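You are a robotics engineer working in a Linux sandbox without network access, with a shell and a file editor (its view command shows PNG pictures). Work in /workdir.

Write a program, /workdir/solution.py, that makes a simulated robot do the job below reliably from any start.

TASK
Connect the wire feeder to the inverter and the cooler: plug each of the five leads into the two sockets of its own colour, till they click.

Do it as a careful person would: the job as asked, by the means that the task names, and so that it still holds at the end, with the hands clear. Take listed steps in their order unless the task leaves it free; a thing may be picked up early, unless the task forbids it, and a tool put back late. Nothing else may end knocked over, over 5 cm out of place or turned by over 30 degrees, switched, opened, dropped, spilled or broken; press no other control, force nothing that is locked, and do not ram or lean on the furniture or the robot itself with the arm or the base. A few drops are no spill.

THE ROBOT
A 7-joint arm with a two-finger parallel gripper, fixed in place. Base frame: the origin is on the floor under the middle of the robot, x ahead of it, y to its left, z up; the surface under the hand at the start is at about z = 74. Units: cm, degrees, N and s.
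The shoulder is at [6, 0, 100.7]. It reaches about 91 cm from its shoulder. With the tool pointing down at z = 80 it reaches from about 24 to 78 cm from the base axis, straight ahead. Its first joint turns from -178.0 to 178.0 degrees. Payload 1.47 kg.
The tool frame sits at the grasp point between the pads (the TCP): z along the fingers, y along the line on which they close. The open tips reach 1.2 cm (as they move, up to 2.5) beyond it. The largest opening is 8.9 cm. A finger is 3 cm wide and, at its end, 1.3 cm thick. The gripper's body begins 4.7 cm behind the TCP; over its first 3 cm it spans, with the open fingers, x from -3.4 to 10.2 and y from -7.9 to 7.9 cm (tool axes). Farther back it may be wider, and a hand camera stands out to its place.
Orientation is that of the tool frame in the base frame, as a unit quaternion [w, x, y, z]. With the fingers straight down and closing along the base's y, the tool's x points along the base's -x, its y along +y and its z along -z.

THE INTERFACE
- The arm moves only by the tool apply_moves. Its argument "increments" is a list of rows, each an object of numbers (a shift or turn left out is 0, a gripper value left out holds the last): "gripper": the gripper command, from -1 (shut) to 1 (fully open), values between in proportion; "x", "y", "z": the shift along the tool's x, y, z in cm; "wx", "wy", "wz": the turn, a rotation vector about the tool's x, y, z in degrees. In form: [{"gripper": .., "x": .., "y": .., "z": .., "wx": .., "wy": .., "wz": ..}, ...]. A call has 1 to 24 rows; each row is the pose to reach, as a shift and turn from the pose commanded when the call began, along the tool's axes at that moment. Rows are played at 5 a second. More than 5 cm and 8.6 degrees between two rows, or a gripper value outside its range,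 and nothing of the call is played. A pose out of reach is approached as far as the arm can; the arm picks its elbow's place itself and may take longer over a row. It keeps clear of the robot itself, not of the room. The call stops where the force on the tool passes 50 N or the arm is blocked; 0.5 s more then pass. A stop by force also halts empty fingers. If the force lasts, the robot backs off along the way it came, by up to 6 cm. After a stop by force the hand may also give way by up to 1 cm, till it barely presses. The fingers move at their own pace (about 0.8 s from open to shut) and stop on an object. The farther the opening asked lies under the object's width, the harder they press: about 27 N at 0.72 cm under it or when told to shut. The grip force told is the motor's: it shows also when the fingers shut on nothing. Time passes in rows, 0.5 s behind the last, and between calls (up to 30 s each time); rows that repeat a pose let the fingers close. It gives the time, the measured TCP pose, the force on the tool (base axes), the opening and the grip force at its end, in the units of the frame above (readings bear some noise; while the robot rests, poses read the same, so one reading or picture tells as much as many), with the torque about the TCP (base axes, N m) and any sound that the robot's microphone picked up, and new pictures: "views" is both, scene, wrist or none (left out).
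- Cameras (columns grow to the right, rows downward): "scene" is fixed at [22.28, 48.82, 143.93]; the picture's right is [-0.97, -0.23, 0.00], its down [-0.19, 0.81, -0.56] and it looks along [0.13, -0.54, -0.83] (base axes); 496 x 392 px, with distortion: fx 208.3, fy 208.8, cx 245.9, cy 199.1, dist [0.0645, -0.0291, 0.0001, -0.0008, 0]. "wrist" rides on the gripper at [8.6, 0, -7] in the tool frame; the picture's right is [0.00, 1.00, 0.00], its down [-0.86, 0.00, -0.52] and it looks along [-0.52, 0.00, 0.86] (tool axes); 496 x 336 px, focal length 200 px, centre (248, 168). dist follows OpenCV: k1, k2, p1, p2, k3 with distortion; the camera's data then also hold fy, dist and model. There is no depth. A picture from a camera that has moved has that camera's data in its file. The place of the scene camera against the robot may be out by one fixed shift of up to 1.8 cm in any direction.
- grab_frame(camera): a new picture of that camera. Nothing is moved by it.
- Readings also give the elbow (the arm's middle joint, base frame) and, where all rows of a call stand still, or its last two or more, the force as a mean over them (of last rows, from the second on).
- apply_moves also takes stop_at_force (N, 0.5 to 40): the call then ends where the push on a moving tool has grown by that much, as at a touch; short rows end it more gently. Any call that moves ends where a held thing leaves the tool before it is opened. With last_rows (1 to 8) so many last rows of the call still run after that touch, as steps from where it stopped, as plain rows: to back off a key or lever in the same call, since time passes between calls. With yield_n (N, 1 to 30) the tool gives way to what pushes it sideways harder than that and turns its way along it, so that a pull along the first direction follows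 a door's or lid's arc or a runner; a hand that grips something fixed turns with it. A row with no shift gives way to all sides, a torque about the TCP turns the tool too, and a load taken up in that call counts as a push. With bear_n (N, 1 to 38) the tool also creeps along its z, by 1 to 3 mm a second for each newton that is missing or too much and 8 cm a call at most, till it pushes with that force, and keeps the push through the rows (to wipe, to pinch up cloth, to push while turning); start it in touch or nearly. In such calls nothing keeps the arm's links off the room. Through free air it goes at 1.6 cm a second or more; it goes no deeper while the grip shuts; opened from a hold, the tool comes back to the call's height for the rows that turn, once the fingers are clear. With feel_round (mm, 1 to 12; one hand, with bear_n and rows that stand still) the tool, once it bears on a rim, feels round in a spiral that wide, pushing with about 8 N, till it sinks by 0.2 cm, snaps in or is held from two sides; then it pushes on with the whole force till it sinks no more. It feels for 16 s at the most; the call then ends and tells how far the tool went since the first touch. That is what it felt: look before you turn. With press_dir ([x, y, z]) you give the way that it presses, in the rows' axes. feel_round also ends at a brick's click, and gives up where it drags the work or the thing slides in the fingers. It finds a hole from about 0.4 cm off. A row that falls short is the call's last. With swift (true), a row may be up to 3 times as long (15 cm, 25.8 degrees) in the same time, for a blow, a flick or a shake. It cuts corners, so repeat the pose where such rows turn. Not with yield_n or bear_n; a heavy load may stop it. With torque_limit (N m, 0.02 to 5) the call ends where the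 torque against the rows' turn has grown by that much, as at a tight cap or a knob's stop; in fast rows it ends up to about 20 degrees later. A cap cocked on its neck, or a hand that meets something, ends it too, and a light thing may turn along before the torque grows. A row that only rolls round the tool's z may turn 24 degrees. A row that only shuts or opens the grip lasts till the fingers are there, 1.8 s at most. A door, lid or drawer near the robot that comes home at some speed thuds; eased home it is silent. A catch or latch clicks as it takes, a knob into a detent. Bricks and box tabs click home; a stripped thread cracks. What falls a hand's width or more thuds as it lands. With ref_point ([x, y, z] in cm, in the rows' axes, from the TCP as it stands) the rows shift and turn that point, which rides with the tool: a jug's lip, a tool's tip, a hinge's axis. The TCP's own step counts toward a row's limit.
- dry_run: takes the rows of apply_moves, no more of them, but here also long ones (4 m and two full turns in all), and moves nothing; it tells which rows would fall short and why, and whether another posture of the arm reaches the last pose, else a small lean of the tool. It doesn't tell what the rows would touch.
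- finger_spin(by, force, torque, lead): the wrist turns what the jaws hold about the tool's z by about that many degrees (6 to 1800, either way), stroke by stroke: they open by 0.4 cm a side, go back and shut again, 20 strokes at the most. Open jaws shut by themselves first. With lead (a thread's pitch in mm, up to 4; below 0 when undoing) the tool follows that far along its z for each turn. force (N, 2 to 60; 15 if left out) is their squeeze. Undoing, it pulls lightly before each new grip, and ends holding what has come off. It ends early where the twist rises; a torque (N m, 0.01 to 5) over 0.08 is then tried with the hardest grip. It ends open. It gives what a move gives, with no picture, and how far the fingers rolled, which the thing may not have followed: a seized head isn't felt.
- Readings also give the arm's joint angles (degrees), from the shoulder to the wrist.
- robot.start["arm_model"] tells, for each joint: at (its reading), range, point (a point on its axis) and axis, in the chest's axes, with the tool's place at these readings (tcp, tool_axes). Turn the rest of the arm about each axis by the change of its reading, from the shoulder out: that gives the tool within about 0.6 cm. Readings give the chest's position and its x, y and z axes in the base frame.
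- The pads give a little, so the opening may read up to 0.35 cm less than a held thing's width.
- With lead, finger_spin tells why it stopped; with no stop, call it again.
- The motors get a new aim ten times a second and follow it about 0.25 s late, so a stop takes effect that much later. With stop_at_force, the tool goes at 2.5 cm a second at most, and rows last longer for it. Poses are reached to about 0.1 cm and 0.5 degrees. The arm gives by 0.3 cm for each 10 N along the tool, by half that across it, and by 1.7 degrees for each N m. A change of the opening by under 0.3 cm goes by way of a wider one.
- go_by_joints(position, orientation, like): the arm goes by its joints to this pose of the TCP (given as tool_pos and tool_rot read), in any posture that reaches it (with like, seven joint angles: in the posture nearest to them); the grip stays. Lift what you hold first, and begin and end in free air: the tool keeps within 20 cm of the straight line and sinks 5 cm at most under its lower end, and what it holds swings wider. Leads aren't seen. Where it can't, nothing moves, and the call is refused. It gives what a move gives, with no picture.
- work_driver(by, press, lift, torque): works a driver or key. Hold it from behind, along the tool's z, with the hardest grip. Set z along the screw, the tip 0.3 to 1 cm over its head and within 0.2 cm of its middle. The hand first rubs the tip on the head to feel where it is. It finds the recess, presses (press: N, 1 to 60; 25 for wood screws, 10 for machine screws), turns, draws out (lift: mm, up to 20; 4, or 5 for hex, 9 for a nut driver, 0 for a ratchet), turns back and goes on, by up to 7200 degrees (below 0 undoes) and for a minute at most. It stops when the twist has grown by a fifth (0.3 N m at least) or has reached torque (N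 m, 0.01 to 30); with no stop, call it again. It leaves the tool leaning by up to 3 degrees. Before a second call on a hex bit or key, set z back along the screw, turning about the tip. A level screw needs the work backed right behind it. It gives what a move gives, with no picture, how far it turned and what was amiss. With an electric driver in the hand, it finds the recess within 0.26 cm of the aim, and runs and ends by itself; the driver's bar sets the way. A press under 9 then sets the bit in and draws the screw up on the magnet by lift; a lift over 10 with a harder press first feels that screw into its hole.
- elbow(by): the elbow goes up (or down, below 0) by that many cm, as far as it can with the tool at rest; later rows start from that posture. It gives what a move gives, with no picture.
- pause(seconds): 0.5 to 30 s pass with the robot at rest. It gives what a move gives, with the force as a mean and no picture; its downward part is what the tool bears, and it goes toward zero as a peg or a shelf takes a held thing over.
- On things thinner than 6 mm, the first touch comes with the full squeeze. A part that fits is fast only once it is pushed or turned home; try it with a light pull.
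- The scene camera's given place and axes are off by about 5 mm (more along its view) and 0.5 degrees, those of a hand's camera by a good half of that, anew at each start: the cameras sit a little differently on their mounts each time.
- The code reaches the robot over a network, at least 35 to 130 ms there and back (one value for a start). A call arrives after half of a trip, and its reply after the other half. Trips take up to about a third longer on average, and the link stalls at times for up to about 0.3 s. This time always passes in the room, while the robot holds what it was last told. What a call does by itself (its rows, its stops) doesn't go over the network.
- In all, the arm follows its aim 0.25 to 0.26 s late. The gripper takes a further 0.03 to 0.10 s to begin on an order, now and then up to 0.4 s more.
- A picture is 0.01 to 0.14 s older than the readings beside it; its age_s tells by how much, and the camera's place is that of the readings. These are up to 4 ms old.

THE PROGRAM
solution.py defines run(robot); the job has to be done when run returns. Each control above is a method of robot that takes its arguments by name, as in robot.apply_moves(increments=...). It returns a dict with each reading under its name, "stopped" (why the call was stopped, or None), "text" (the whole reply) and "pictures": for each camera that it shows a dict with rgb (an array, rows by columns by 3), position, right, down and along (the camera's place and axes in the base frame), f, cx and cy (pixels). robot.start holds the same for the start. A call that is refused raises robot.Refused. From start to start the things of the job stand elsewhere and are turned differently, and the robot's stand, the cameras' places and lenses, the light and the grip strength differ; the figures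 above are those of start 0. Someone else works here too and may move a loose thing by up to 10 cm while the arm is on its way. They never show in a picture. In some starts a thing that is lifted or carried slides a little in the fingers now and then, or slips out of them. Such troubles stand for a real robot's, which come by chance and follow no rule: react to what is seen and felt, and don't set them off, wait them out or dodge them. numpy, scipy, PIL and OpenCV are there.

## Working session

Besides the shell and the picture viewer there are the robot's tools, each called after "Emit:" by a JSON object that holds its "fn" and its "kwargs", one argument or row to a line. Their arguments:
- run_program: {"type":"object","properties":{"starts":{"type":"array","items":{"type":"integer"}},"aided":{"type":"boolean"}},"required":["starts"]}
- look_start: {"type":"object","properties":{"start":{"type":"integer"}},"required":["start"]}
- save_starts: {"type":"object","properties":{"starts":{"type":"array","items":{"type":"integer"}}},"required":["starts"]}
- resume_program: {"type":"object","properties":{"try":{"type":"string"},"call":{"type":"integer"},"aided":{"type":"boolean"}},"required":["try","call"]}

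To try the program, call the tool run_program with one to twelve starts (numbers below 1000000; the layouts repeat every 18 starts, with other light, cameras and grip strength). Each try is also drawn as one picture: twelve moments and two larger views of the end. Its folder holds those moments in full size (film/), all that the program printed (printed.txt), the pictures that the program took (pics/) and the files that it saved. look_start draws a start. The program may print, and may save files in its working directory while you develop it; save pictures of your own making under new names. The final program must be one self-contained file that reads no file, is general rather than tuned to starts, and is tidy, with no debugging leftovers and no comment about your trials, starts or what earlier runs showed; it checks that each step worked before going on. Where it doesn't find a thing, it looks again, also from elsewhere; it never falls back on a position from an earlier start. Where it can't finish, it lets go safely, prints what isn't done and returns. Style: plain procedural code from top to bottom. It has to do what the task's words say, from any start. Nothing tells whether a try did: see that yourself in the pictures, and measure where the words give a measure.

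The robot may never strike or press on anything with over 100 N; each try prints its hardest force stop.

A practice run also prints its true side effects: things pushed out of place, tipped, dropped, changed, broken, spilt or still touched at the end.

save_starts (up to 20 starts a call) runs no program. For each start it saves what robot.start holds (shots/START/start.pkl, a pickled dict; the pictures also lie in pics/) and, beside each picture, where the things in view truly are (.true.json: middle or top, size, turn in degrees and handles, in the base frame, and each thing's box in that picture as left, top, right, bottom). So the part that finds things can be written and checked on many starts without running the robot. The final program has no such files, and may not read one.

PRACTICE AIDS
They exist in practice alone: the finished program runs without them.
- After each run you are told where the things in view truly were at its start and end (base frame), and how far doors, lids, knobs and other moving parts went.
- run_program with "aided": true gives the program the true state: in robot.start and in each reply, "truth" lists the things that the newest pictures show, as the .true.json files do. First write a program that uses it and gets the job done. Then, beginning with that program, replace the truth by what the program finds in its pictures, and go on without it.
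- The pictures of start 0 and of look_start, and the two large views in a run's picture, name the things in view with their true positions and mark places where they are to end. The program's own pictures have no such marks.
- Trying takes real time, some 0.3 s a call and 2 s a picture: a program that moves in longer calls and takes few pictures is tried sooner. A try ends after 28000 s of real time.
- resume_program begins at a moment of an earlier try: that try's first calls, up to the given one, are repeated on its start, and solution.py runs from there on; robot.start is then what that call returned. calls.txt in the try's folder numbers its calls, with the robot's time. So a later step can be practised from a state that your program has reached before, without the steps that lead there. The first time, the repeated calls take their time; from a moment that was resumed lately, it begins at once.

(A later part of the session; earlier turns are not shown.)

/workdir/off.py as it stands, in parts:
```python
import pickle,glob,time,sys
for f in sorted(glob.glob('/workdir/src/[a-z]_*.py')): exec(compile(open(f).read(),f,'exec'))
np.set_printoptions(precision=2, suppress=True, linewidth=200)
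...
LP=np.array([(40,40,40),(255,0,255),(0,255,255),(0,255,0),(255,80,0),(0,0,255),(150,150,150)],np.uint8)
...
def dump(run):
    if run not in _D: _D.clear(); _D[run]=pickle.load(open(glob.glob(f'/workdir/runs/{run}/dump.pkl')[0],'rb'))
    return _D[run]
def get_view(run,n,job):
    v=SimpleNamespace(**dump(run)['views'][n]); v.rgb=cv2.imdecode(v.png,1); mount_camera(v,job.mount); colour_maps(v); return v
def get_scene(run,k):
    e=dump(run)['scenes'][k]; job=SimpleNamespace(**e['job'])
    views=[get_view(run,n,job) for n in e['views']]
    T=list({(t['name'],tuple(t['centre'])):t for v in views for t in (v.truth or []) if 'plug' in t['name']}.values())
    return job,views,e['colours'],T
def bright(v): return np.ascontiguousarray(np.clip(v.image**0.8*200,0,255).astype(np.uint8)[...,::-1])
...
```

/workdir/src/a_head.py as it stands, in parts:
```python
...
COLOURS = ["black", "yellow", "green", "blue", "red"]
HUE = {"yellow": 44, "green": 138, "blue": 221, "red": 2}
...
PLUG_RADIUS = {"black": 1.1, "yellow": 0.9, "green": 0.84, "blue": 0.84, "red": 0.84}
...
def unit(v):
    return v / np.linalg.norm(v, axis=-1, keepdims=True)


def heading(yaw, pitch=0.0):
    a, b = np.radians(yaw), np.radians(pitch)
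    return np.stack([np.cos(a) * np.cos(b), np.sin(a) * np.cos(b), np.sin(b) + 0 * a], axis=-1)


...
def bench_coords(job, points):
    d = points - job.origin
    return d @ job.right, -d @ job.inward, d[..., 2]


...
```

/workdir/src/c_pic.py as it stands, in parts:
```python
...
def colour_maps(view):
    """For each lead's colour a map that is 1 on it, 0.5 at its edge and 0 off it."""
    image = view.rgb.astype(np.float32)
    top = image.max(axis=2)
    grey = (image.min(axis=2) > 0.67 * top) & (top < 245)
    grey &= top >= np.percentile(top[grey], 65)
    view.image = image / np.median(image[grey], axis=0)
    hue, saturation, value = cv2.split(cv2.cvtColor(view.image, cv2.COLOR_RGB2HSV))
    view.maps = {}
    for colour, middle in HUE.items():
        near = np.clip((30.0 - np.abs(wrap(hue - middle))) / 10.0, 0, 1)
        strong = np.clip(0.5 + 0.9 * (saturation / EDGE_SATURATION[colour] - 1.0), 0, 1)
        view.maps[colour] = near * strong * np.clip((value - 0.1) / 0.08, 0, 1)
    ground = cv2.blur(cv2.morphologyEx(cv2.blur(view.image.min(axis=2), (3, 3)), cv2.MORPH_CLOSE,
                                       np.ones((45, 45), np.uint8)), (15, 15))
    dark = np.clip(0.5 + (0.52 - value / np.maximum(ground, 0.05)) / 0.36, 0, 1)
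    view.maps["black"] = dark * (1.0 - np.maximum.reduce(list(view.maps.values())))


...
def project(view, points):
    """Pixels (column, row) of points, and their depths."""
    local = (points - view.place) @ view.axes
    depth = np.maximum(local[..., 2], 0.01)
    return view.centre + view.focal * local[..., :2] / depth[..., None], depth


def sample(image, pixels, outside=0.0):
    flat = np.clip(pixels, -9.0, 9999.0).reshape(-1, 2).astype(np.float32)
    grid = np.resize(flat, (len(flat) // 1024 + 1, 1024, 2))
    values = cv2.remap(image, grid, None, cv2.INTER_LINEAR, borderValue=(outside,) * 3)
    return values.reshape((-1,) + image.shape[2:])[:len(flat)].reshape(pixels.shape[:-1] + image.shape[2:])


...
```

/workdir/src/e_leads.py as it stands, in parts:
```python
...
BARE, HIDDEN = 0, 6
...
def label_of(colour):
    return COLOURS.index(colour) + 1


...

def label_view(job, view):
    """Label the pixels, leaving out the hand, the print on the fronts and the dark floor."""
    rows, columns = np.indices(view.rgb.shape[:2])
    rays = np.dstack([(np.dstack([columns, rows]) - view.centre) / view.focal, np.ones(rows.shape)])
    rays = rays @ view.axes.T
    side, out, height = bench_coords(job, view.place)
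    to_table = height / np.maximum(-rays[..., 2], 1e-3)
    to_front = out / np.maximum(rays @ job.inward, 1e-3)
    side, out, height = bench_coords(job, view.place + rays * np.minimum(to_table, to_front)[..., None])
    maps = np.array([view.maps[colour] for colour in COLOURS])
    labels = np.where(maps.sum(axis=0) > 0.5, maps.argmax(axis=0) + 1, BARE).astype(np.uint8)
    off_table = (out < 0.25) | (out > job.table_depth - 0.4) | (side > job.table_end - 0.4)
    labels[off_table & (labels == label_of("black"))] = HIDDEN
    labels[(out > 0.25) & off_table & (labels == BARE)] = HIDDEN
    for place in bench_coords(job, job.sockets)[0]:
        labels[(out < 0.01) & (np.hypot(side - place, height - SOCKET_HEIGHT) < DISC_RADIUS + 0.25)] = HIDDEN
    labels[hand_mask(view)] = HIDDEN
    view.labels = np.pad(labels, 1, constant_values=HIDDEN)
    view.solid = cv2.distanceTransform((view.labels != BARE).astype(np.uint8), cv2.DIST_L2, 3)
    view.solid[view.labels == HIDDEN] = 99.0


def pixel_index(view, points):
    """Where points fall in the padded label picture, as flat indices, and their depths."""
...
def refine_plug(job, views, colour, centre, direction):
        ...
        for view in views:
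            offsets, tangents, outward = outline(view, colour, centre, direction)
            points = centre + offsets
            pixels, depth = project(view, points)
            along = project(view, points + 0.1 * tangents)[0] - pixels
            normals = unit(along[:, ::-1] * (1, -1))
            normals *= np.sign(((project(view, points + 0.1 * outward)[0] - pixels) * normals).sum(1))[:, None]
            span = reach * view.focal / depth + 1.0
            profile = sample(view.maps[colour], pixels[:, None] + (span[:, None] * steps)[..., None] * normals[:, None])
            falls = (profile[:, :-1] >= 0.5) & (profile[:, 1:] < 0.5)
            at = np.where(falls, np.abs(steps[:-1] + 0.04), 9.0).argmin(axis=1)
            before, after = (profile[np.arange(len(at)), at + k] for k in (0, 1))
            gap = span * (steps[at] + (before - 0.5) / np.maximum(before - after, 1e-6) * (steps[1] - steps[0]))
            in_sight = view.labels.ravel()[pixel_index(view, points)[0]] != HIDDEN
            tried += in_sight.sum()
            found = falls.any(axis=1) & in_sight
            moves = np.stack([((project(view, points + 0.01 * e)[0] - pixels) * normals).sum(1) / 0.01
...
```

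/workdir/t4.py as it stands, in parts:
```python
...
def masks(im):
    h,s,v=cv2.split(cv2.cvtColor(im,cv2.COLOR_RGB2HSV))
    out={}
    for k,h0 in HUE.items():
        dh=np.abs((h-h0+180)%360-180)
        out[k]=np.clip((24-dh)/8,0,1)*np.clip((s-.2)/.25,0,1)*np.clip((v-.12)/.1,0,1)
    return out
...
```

View /workdir/tmp/a.png

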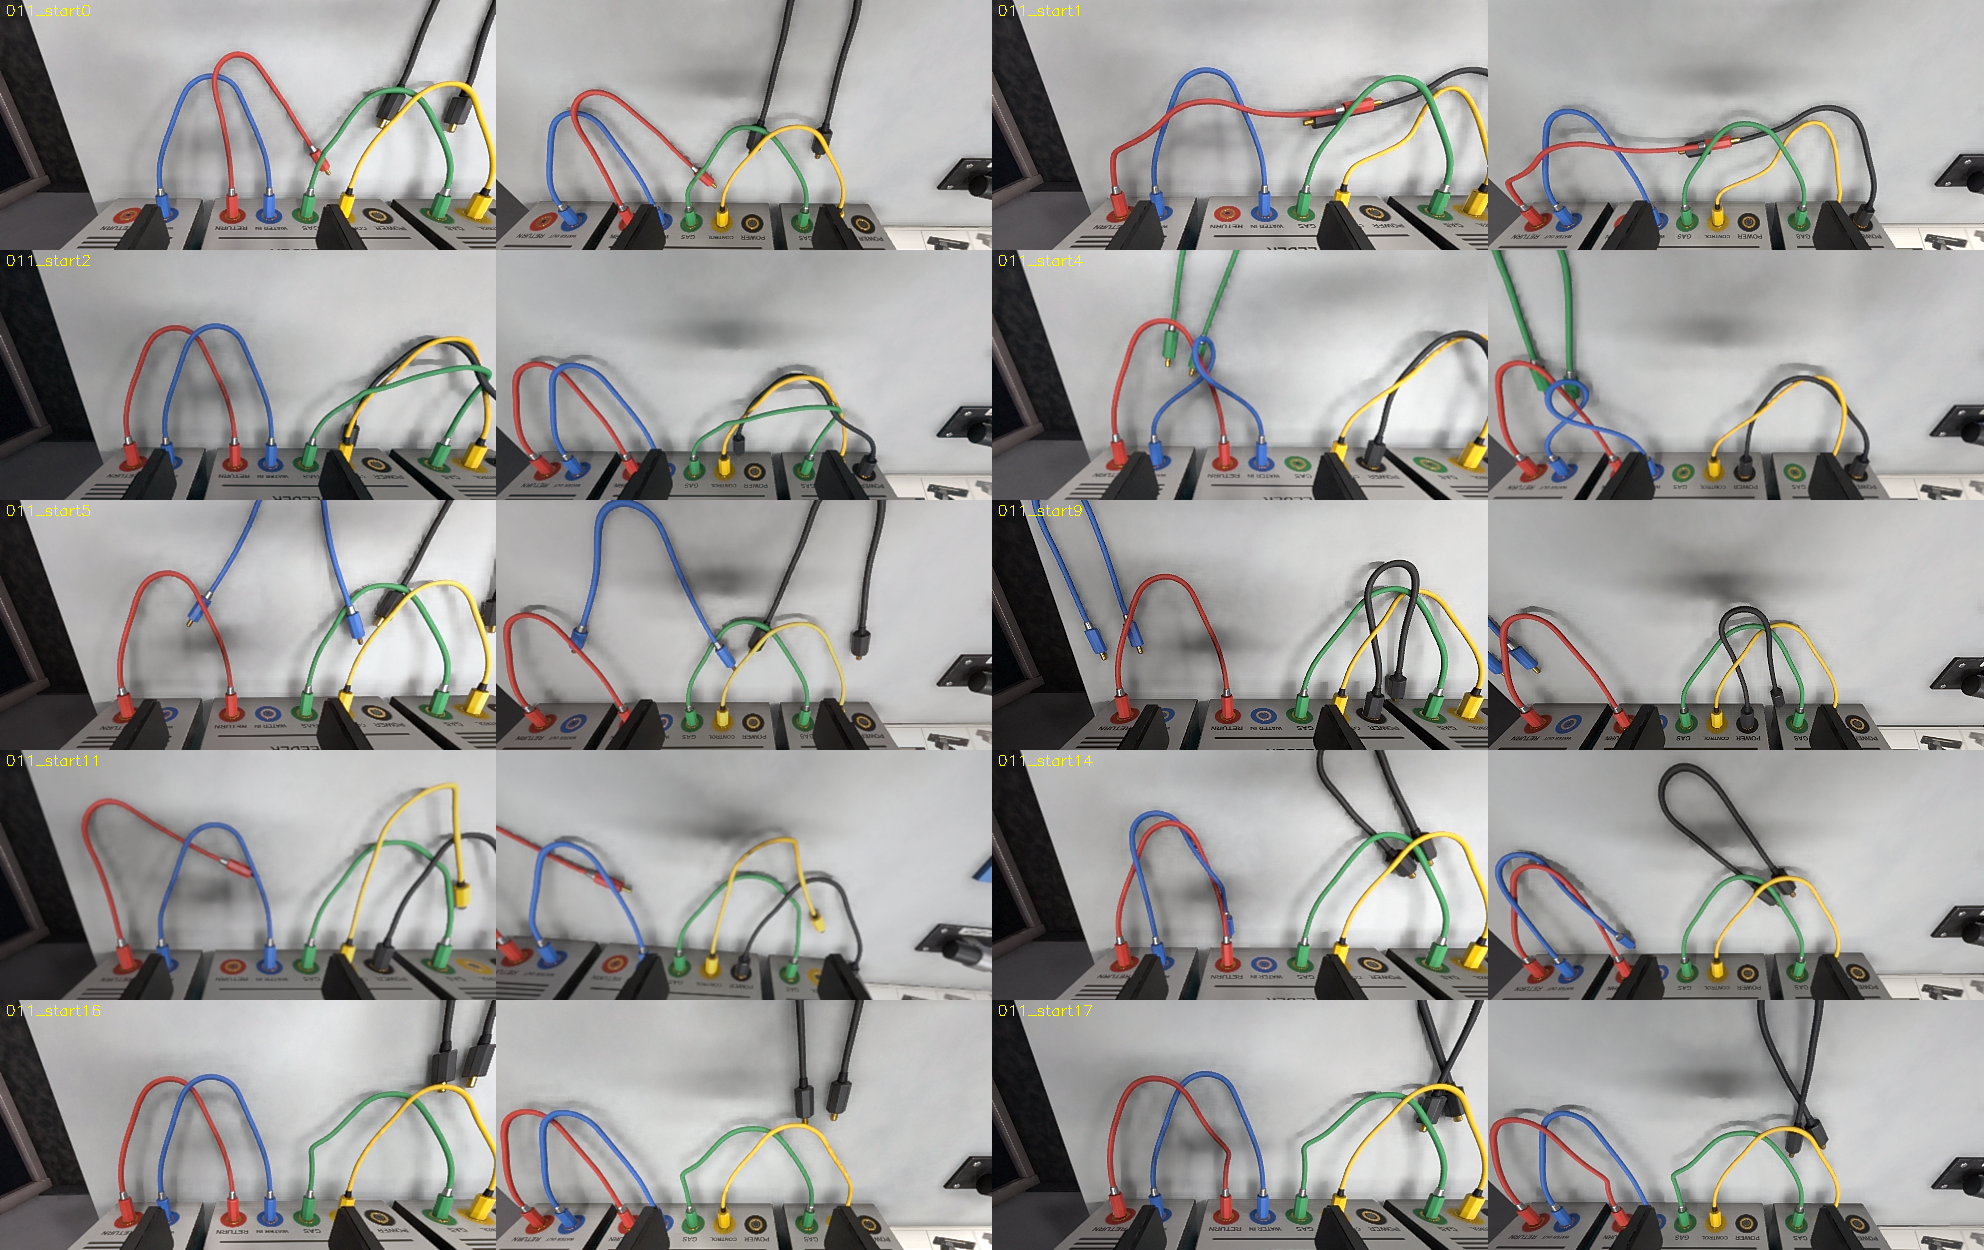

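```bash
cd /workdir && grep -A3 -B3 "closer look" runs/011_start16/log.txt | head -24 | cut -c1-150; grep -A1 -B4 "closer look" runs/011_start5/log.txt | sed -n '1,12p;30,42p' | cut -c1-150; grep -h "seated?" runs/011_*/log.txt | awk '{print $3,$4,$NF}' | sort | uniq -c | sort -k2 | awk '{printf "%s %s %s %s; ",$1,$2,$3,$4}'
```

```text
 961.1 scene 33 call 514 pics [138, 139, 140, 141, 142, 143, 144] plugged [1, 2, 4, 5, 6, 7, 8, 9]
 961.1     black [-40.6  11.5   7.1] y-138 p38 s0.47 f0.33 n14 err [-14.5  -9.3   5.6  -5.7  29.1] BAD
 961.1     black [37.7 12.9  2.6] y-54 p-36 s0.43 f0.37 n5 err [ 35.4 -20.5   1.4 -66.3  33.3] BAD
 961.1 !! TROUBLE the plug isn't there at a closer look
 973.4   seated? blue [21.2  1.9  5. ] 0.78
 973.4 scene 34 call 522 pics [145, 146, 147, 148] plugged [1, 2, 4, 5, 6, 7, 8, 9]
 973.4     black [36.5 13.2  1.1] y-7 p-0 s0.43 f0.26 n12 err [ 11.4 -49.2  -0.1 -19.   -3. ] BAD
--
 982.8 scene 35 call 528 pics [145, 146, 147, 148, 149, 150, 151] plugged [1, 2, 4, 5, 6, 7, 8, 9]
 982.8     black [36.5 13.2  1.1] y-7 p-0 s0.43 f0.26 n12 err [ 11.4 -49.2  -0.1 -19.   -3. ] BAD
 982.8     black [-42.7  10.7   5.3] y38 p-9 s0.33 f0.18 n5 err [22.9 14.3  3.9 -9.9  0.3] BAD
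 982.8 !! TROUBLE the plug isn't there at a closer look
 994.5 scene 36 call 536 pics [152, 153, 154, 155] plugged [1, 2, 4, 5, 6, 7, 8, 9]
 994.5     black [36.5 13.3  1.1] y-9 p-0 s0.38 f0.28 n12 err [ 12.6 -48.8  -0.1 -20.6  -3. ] BAD
 994.5 == work black [-13.6  18.7   1.2] y12 p-4 s0.61 f0.39 n9 -> socket 0
--
1056.8 scene 39 call 570 pics [160, 161, 162, 163, 164, 165, 166] plugged [1, 2, 4, 5, 6, 7, 8, 9]
1056.8     black [36.3 13.4  3.5] y122 p37 s0.51 f0.55 n4 err [-37.3  17.7   2.3 -70.9  33.1] BAD
1056.8     black [-41.6  11.4   6.7] y-123 p14 s0.34 f0.26 n14 err [-20.8  -3.    5.6  52.   13.9] BAD
1056.8 !! TROUBLE the plug isn't there at a closer look
1056.8 END plugged [1, 2, 4, 5, 6, 7, 8, 9]
 103.1     black [-41.9  11.4   6.3] y-123 p23 s0.28 f0.26 n14 err [-18.6 -10.2   5.1  75.6  23. ] BAD
 103.1 == work green [ 5.1 12.8  1.1] y-69 p-6 s0.92 f0.87 n14 -> socket 5
 113.4 scene 3 call 63 pics [18, 19, 20, 21, 22, 23, 24] plugged [2]
 113.4     MISSING green
 113.4 !! TROUBLE the plug isn't there at a closer look
 126.5 scene 4 call 71 pics [25, 26, 27, 28] plugged [2]
 126.5     black [-42.8  10.8   6.8] y-92 p-15 s0.29 f0.27 n14 err [-26.4   2.8   5.7 -72.7  15.2] BAD
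 126.5 == work green [ 5.1 12.8  1.1] y-69 p-6 s0.88 f0.87 n14 -> socket 5
 136.8 scene 5 call 77 pics [25, 26, 27, 28, 29, 30, 31] plugged [2]
 136.8     MISSING green
 136.8 !! TROUBLE the plug isn't there at a closer look
 150.7 scene 6 call 85 pics [32, 33, 34, 35] plugged [2]
 388.6     blue [-6.4 13.2  2.7] y31 p-2 s0.86 f0.78 n14 err [-0.2 -0.  -0.   0.1  1.2]
 388.6 !! TROUBLE the plug isn't there at a closer look
 400.1 scene 18 call 219 pics [77, 78, 79, 80] plugged [2, 5, 7, 9]
--
 400.1 == work blue [15.3 15.1  0.8] y-38 p0 s0.68 f0.68 n14 -> socket 8
 410.3 scene 19 call 225 pics [77, 78, 79, 80, 81, 82, 83] plugged [2, 5, 7, 9]
 410.3     MISSING blue
 410.3     blue [-6.4 13.2  2.6] y31 p-1 s0.78 f0.78 n14 err [-0.3 -0.  -0.  -0.2 -0.2]
 410.3 !! TROUBLE the plug isn't there at a closer look
 421.9 scene 20 call 233 pics [84, 85, 86, 87] plugged [2, 5, 7, 9]
--
 582.2 == work black [-41.7  11.6   7.4] y-133 p20 s0.23 f0.12 n14 -> socket 0
 594.3 scene 27 call 333 pics [108, 109, 110, 111, 112, 113, 114] plugged [1, 2, 4, 5, 7, 9]
1 black [-11. 0.04; 1 black [-11. 0.09; 1 black [-11. 0.33; 2 black [-31. 0.11; 1 black [-31. 0.20; 2 black [-31. 0.33; 3 blue [21.2 0.60; 1 blue [21.2 0.64; 37 blue [21.2 0.78; 2 blue [5.5 0.78; 2 green [-20. 0.76; 
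```

```bash
cd /workdir && cat > vl.py <<'EOF'
# vl.py run scene colour : crops round the true plugs in every view, picture over labels
from off import *
job,views,colours,T=get_scene(sys.argv[1],int(sys.argv[2]))
rows=[]
for v in views: label_view(job,v)
for t in T:
    if t['name'].split()[0]!=sys.argv[3]: continue
    p=np.array(t['centre'])
    if len(sys.argv)<5 and bench_coords(job,p)[1]<2.3 and p[2]>78.5: continue
    a,b=[],[]
    for v in views:
        q,d=project(v,p); k=110/(5*v.focal/d); M=np.float32([[k,0,110-k*q[0]],[0,k,110-k*q[1]]])
        a.append(cv2.warpAffine(bright(v),M,(220,220))); b.append(cv2.warpAffine(LP[v.labels[1:-1,1:-1]],M,(220,220),flags=cv2.INTER_NEAREST))
        for im in (a[-1],b[-1]): cv2.circle(im,(110,110),2,(255,255,255),-1)
    rows+= [np.hstack(a),np.hstack(b)]
cv2.imwrite('tmp/a.png',np.vstack(rows))
EOF
python vl.py 011_start5 3 green; cp tmp/a.png tmp/b.png;  python vl.py 011_start16 33 black; python -c "
import cv2,numpy as np
cv2.imwrite('/workdir/tmp/a.png',np.vstack([cv2.imread('/workdir/tmp/b.png'),cv2.imread('/workdir/tmp/a.png')[:440]]))"
```

```text
(no output)
```

View /workdir/tmp/a.png

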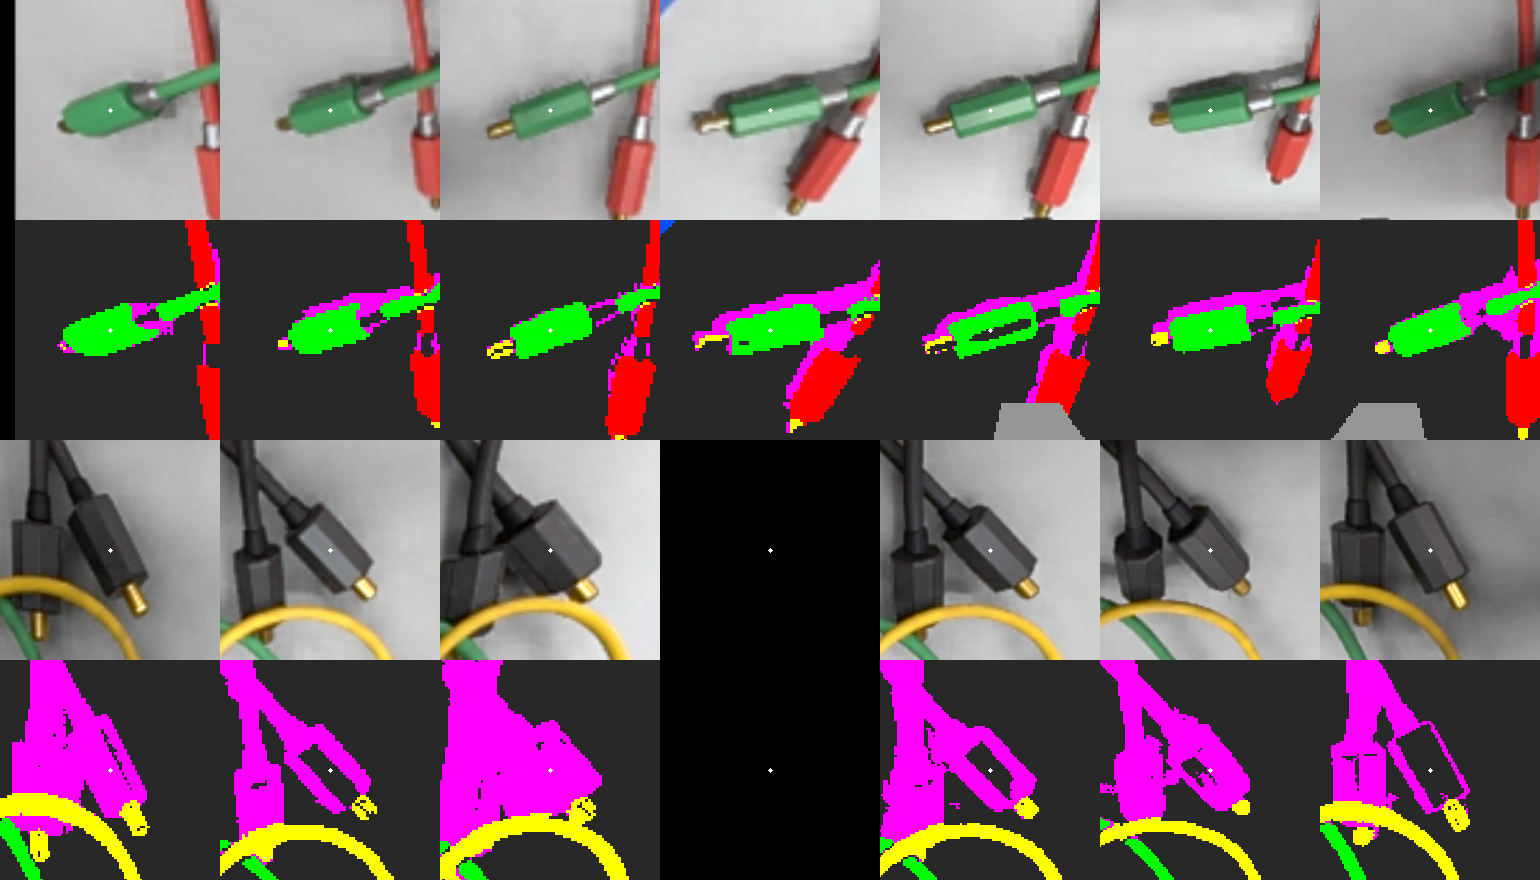

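```bash
cd /workdir && cat > t13.py <<'EOF'
from off import *
for run in ['011_start%d'%k for k in (0,1,2,3,4,5,7,9,11,14,16,17)]:
    D=dump(run); job=SimpleNamespace(**D['scenes'][0]['job'])
    acc={c:[] for c in COLOURS}; sh=[]; tb=[]
    for n in D['scenes'][0]['views']+D['scenes'][1]['views'][4:]+[n for s in D['scenes'] if s['colours']==['black'] for n in s['views'][4:]][:3]:
        v=get_view(run,n,job); label_view(job,v)
        val=v.image.max(2); ground=cv2.blur(cv2.morphologyEx(cv2.blur(v.image.min(2),(3,3)),cv2.MORPH_CLOSE,np.ones((75,75),np.uint8)),(25,25))
        F=np.dstack([val/ground,v.image/v.image.mean(2,keepdims=True).clip(1e-3),(val-v.image.min(2))/val.clip(1e-3)]).astype(np.float32)
        for t in v.truth:
            if 'plug' not in t['name']: continue
            c=t['name'].split()[0]; p=np.array(t['centre']); d=heading(t['yaw']+90); sw=unit(np.cross(d,v.place-p)); r=PLUG_RADIUS[c]
            if p[2]>75.3: continue
            pts=p+np.linspace(-1.2,1.2,9)[:,None,None]*d+np.linspace(-.7*r,.7*r,9)[:,None]*sw
            q=project(v,pts.reshape(-1,3))[0]; lab=v.labels.ravel()[pixel_index(v,pts.reshape(-1,3))[0]]
            ok=(lab==BARE)|(lab==label_of(c))|(lab==1)
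            acc[c].append(np.column_stack([sample(np.ascontiguousarray(F[...,k]),q) for k in range(5)])[ok])
            if c!='black':
                pts=p+np.linspace(-1.5,1.5,9)[:,None,None]*d+np.array([-r-.8,-r-.5,-r-.3,r+.3,r+.5,r+.8])[:,None]*sw
                q=project(v,pts.reshape(-1,3))[0]; lab=v.labels.ravel()[pixel_index(v,pts.reshape(-1,3))[0]]
                sh.append(np.column_stack([sample(np.ascontiguousarray(F[...,k]),q) for k in range(5)])[lab<=1])
    b=np.vstack(acc['black']); sh=np.vstack(sh); dk=sh[sh[:,0]<.6]
    print(run[4:],'black',np.percentile(b[:,0],[5,30,50,80,95,99]),'b-r %.2f'%np.median(b[:,3]-b[:,1]),'| shadow',np.percentile(sh[:,0],[1,5,20,50]),'b-r %.2f'%np.median(dk[:,3]-dk[:,1]),'sat',np.percentile(sh[sh[:,0]>.6,4],[50,95]),'| sat',*[np.percentile(np.vstack(acc[c])[:,4],[1,50]) for c in COLOURS[1:]])
EOF
python t13.py
```

```text
start0 black [0.13 0.18 0.22 0.32 0.39 0.42] b-r -0.01 | shadow [0.41 0.53 0.69 0.82] b-r -0.02 sat [0.02 0.05] | sat [0.62 0.87] [0.43 0.55] [0.63 0.73] [0.54 0.74]
start1 black [0.15 0.22 0.28 0.38 0.43 0.47] b-r 0.02 | shadow [0.32 0.41 0.64 0.81] b-r -0.02 sat [0.01 0.06] | sat [0.74 0.87] [0.45 0.58] [0.62 0.73] [0.6  0.74]
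start2 black [0.11 0.24 0.28 0.33 0.37 0.45] b-r 0.08 | shadow [0.32 0.44 0.66 0.82] b-r 0.01 sat [0.02 0.06] | sat [0.71 0.86] [0.44 0.6 ] [0.61 0.73] [0.45 0.75]
start3 black [0.16 0.2  0.24 0.3  0.36 0.4 ] b-r -0.02 | shadow [0.36 0.46 0.65 0.84] b-r -0.02 sat [0.01 0.06] | sat [0.62 0.84] [0.31 0.53] [0.28 0.73] [0.51 0.73]
start4 black [0.15 0.21 0.25 0.31 0.35 0.41] b-r 0.05 | shadow [0.42 0.5  0.69 0.84] b-r 0.00 sat [0.01 0.05] | sat [0.64 0.86] [0.43 0.6 ] [0.61 0.73] [0.62 0.73]
start5 black [0.14 0.21 0.24 0.37 0.45 0.52] b-r -0.02 | shadow [0.27 0.42 0.64 0.82] b-r -0.02 sat [0.01 0.04] | sat [0.47 0.72] [0.39 0.53] [0.39 0.68] [0.52 0.71]
start7 black [0.14 0.19 0.23 0.28 0.34 0.4 ] b-r 0.01 | shadow [0.32 0.42 0.65 0.86] b-r -0.02 sat [0.01 0.05] | sat [0.7  0.86] [0.34 0.53] [0.6  0.71] [0.6  0.73]
start9 black [0.12 0.17 0.2  0.43 0.74 0.82] b-r -0.00 | shadow [0.08 0.21 0.56 0.85] b-r -0.04 sat [0.02 0.05] | sat [0.03 0.8 ] [0.27 0.57] [0.58 0.7 ] [0.61 0.74]
start11 black [0.15 0.21 0.25 0.31 0.34 0.37] b-r 0.02 | shadow [0.41 0.54 0.71 0.87] b-r -0.02 sat [0.01 0.07] | sat [0.51 0.78] [0.35 0.54] [0.51 0.68] [0.43 0.69]
start14 black [0.12 0.2  0.23 0.33 0.53 0.62] b-r -0.00 | shadow [0.34 0.48 0.7  0.86] b-r -0.04 sat [0.01 0.04] | sat [0.65 0.85] [0.28 0.57] [0.59 0.7 ] [0.54 0.73]
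start16 black [0.16 0.22 0.25 0.33 0.38 0.43] b-r -0.01 | shadow [0.36 0.56 0.7  0.85] b-r -0.02 sat [0.01 0.05] | sat [0.75 0.89] [0.42 0.58] [0.6  0.71] [0.56 0.75]
start17 black [0.15 0.21 0.31 0.39 0.52 0.56] b-r 0.02 | shadow [0.26 0.41 0.65 0.84] b-r -0.00 sat [0.01 0.03] | sat [0.65 0.81] [0.45 0.58] [0.5  0.68] [0.61 0.72]
```

```bash
cd /workdir && python - <<'EOF'
def sub(f,a,b):
    s=open('/workdir/src/'+f).read(); assert a in s,(f,a); open('/workdir/src/'+f,'w').write(s.replace(a,b))
sub('c_pic.py','''                                       np.ones((45, 45), np.uint8)), (15, 15))
    dark = np.clip(0.5 + (0.52 - value / np.maximum(ground, 0.05)) / 0.36, 0, 1)
''','''                                       np.ones((71, 71), np.uint8)), (21, 21))
    view.shade, view.saturation = value / np.maximum(ground, 0.05), saturation
    dark = np.clip(0.5 + (0.52 - view.shade) / 0.36, 0, 1)
''')
sub('e_leads.py','''def label_view(job, view):''','''def segment(view):
    """Label each pixel by flooding from the sure ones up to the sharpest edges.

    That leaves a glint to the plug it is on, and a soft shadow to the table.
    """
    seeds = np.zeros(view.shade.shape, np.int32)
    seeds[(view.shade > 0.66) & (view.saturation < 0.13)] = BARE + 1
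    seeds[(view.shade < 0.34) & (view.saturation < 0.25)] = label_of("black") + 1
    for colour in HUE:
        seeds[view.maps[colour] > 0.7] = label_of(colour) + 1
    image = cv2.resize(np.clip(170.0 * view.image ** 0.6, 0, 255).astype(np.uint8), None, fx=3, fy=3)
    fine = np.zeros(image.shape[:2], np.int32)
    fine[1::3, 1::3] = seeds
    fine = cv2.watershed(image, fine)
    fine = np.where(fine < 0, np.roll(fine, (1, 1), (0, 1)), fine)
    return (np.maximum(fine[1::3, 1::3], 1) - 1).astype(np.uint8)


def label_view(job, view):''')
sub('e_leads.py','''    maps = np.array([view.maps[colour] for colour in COLOURS])
    labels = np.where(maps.sum(axis=0) > 0.5, maps.argmax(axis=0) + 1, BARE).astype(np.uint8)
''','''    labels = segment(view)
    view.masks = {colour: cv2.GaussianBlur((labels == label_of(colour)).astype(np.float32), (0, 0), 0.7)
                  for colour in COLOURS}
''')
sub('e_leads.py','profile = sample(view.maps[colour],','profile = sample(view.masks[colour],')
EOF
cat > three.sh <<'EOF'
rm -f tmp/s_*.png; k=0
while [ $# -gt 0 ]; do python vl.py $1 $2 $3; cp tmp/a.png tmp/s_$k.png; k=$((k+1)); shift 3; done
python -c "
import cv2,numpy as np,glob
ims=[cv2.imread(f)[:440] for f in sorted(glob.glob('/workdir/tmp/s_*.png'))]
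w=max(i.shape[1] for i in ims)
cv2.imwrite('/workdir/tmp/a.png',cv2.resize(np.vstack([np.pad(i,((0,0),(0,w-i.shape[1]),(0,0))) for i in ims]),None,fx=.75,fy=.75,interpolation=cv2.INTER_AREA))"
EOF
grep -h "scene\|black" runs/011_start14/log.txt | sed -n '40,46p' | cut -c1-120; sh three.sh 011_start5 3 green 011_start16 33 black 011_start14 27 black 011_start17 27 black
```

```text
 624.9     black [-41.8  11.4   6.8] y-126 p19 s0.36 f0.27 n14 err [-20.6  -9.8   5.7  10.6  18.9] BAD
 635.9 scene 23 call 336 pics [96, 97, 98, 99, 100, 101, 102] plugged [2, 5, 7, 8, 9]
 682.5 scene 24 call 360 pics [104, 105, 106, 107] plugged [2, 4, 5, 7, 8, 9]
 682.5     black [-15.3  16.7   1.3] y36 p6 s0.50 f0.36 n14 err [-0.5 -0.3  0.2 -2.9  5.9] BAD
 682.5     black [-43.5  11.    7.1] y-98 p1 s0.23 f0.28 n14 err [-28.    1.4   6.   42.7   1. ] BAD
 694.0 scene 25 call 366 pics [104, 105, 106, 107, 108, 109, 110] plugged [2, 4, 5, 7, 8, 9]
 736.5 scene 26 call 390 pics [112, 113, 114, 115] plugged [1, 2, 4, 5, 7, 8, 9]
```

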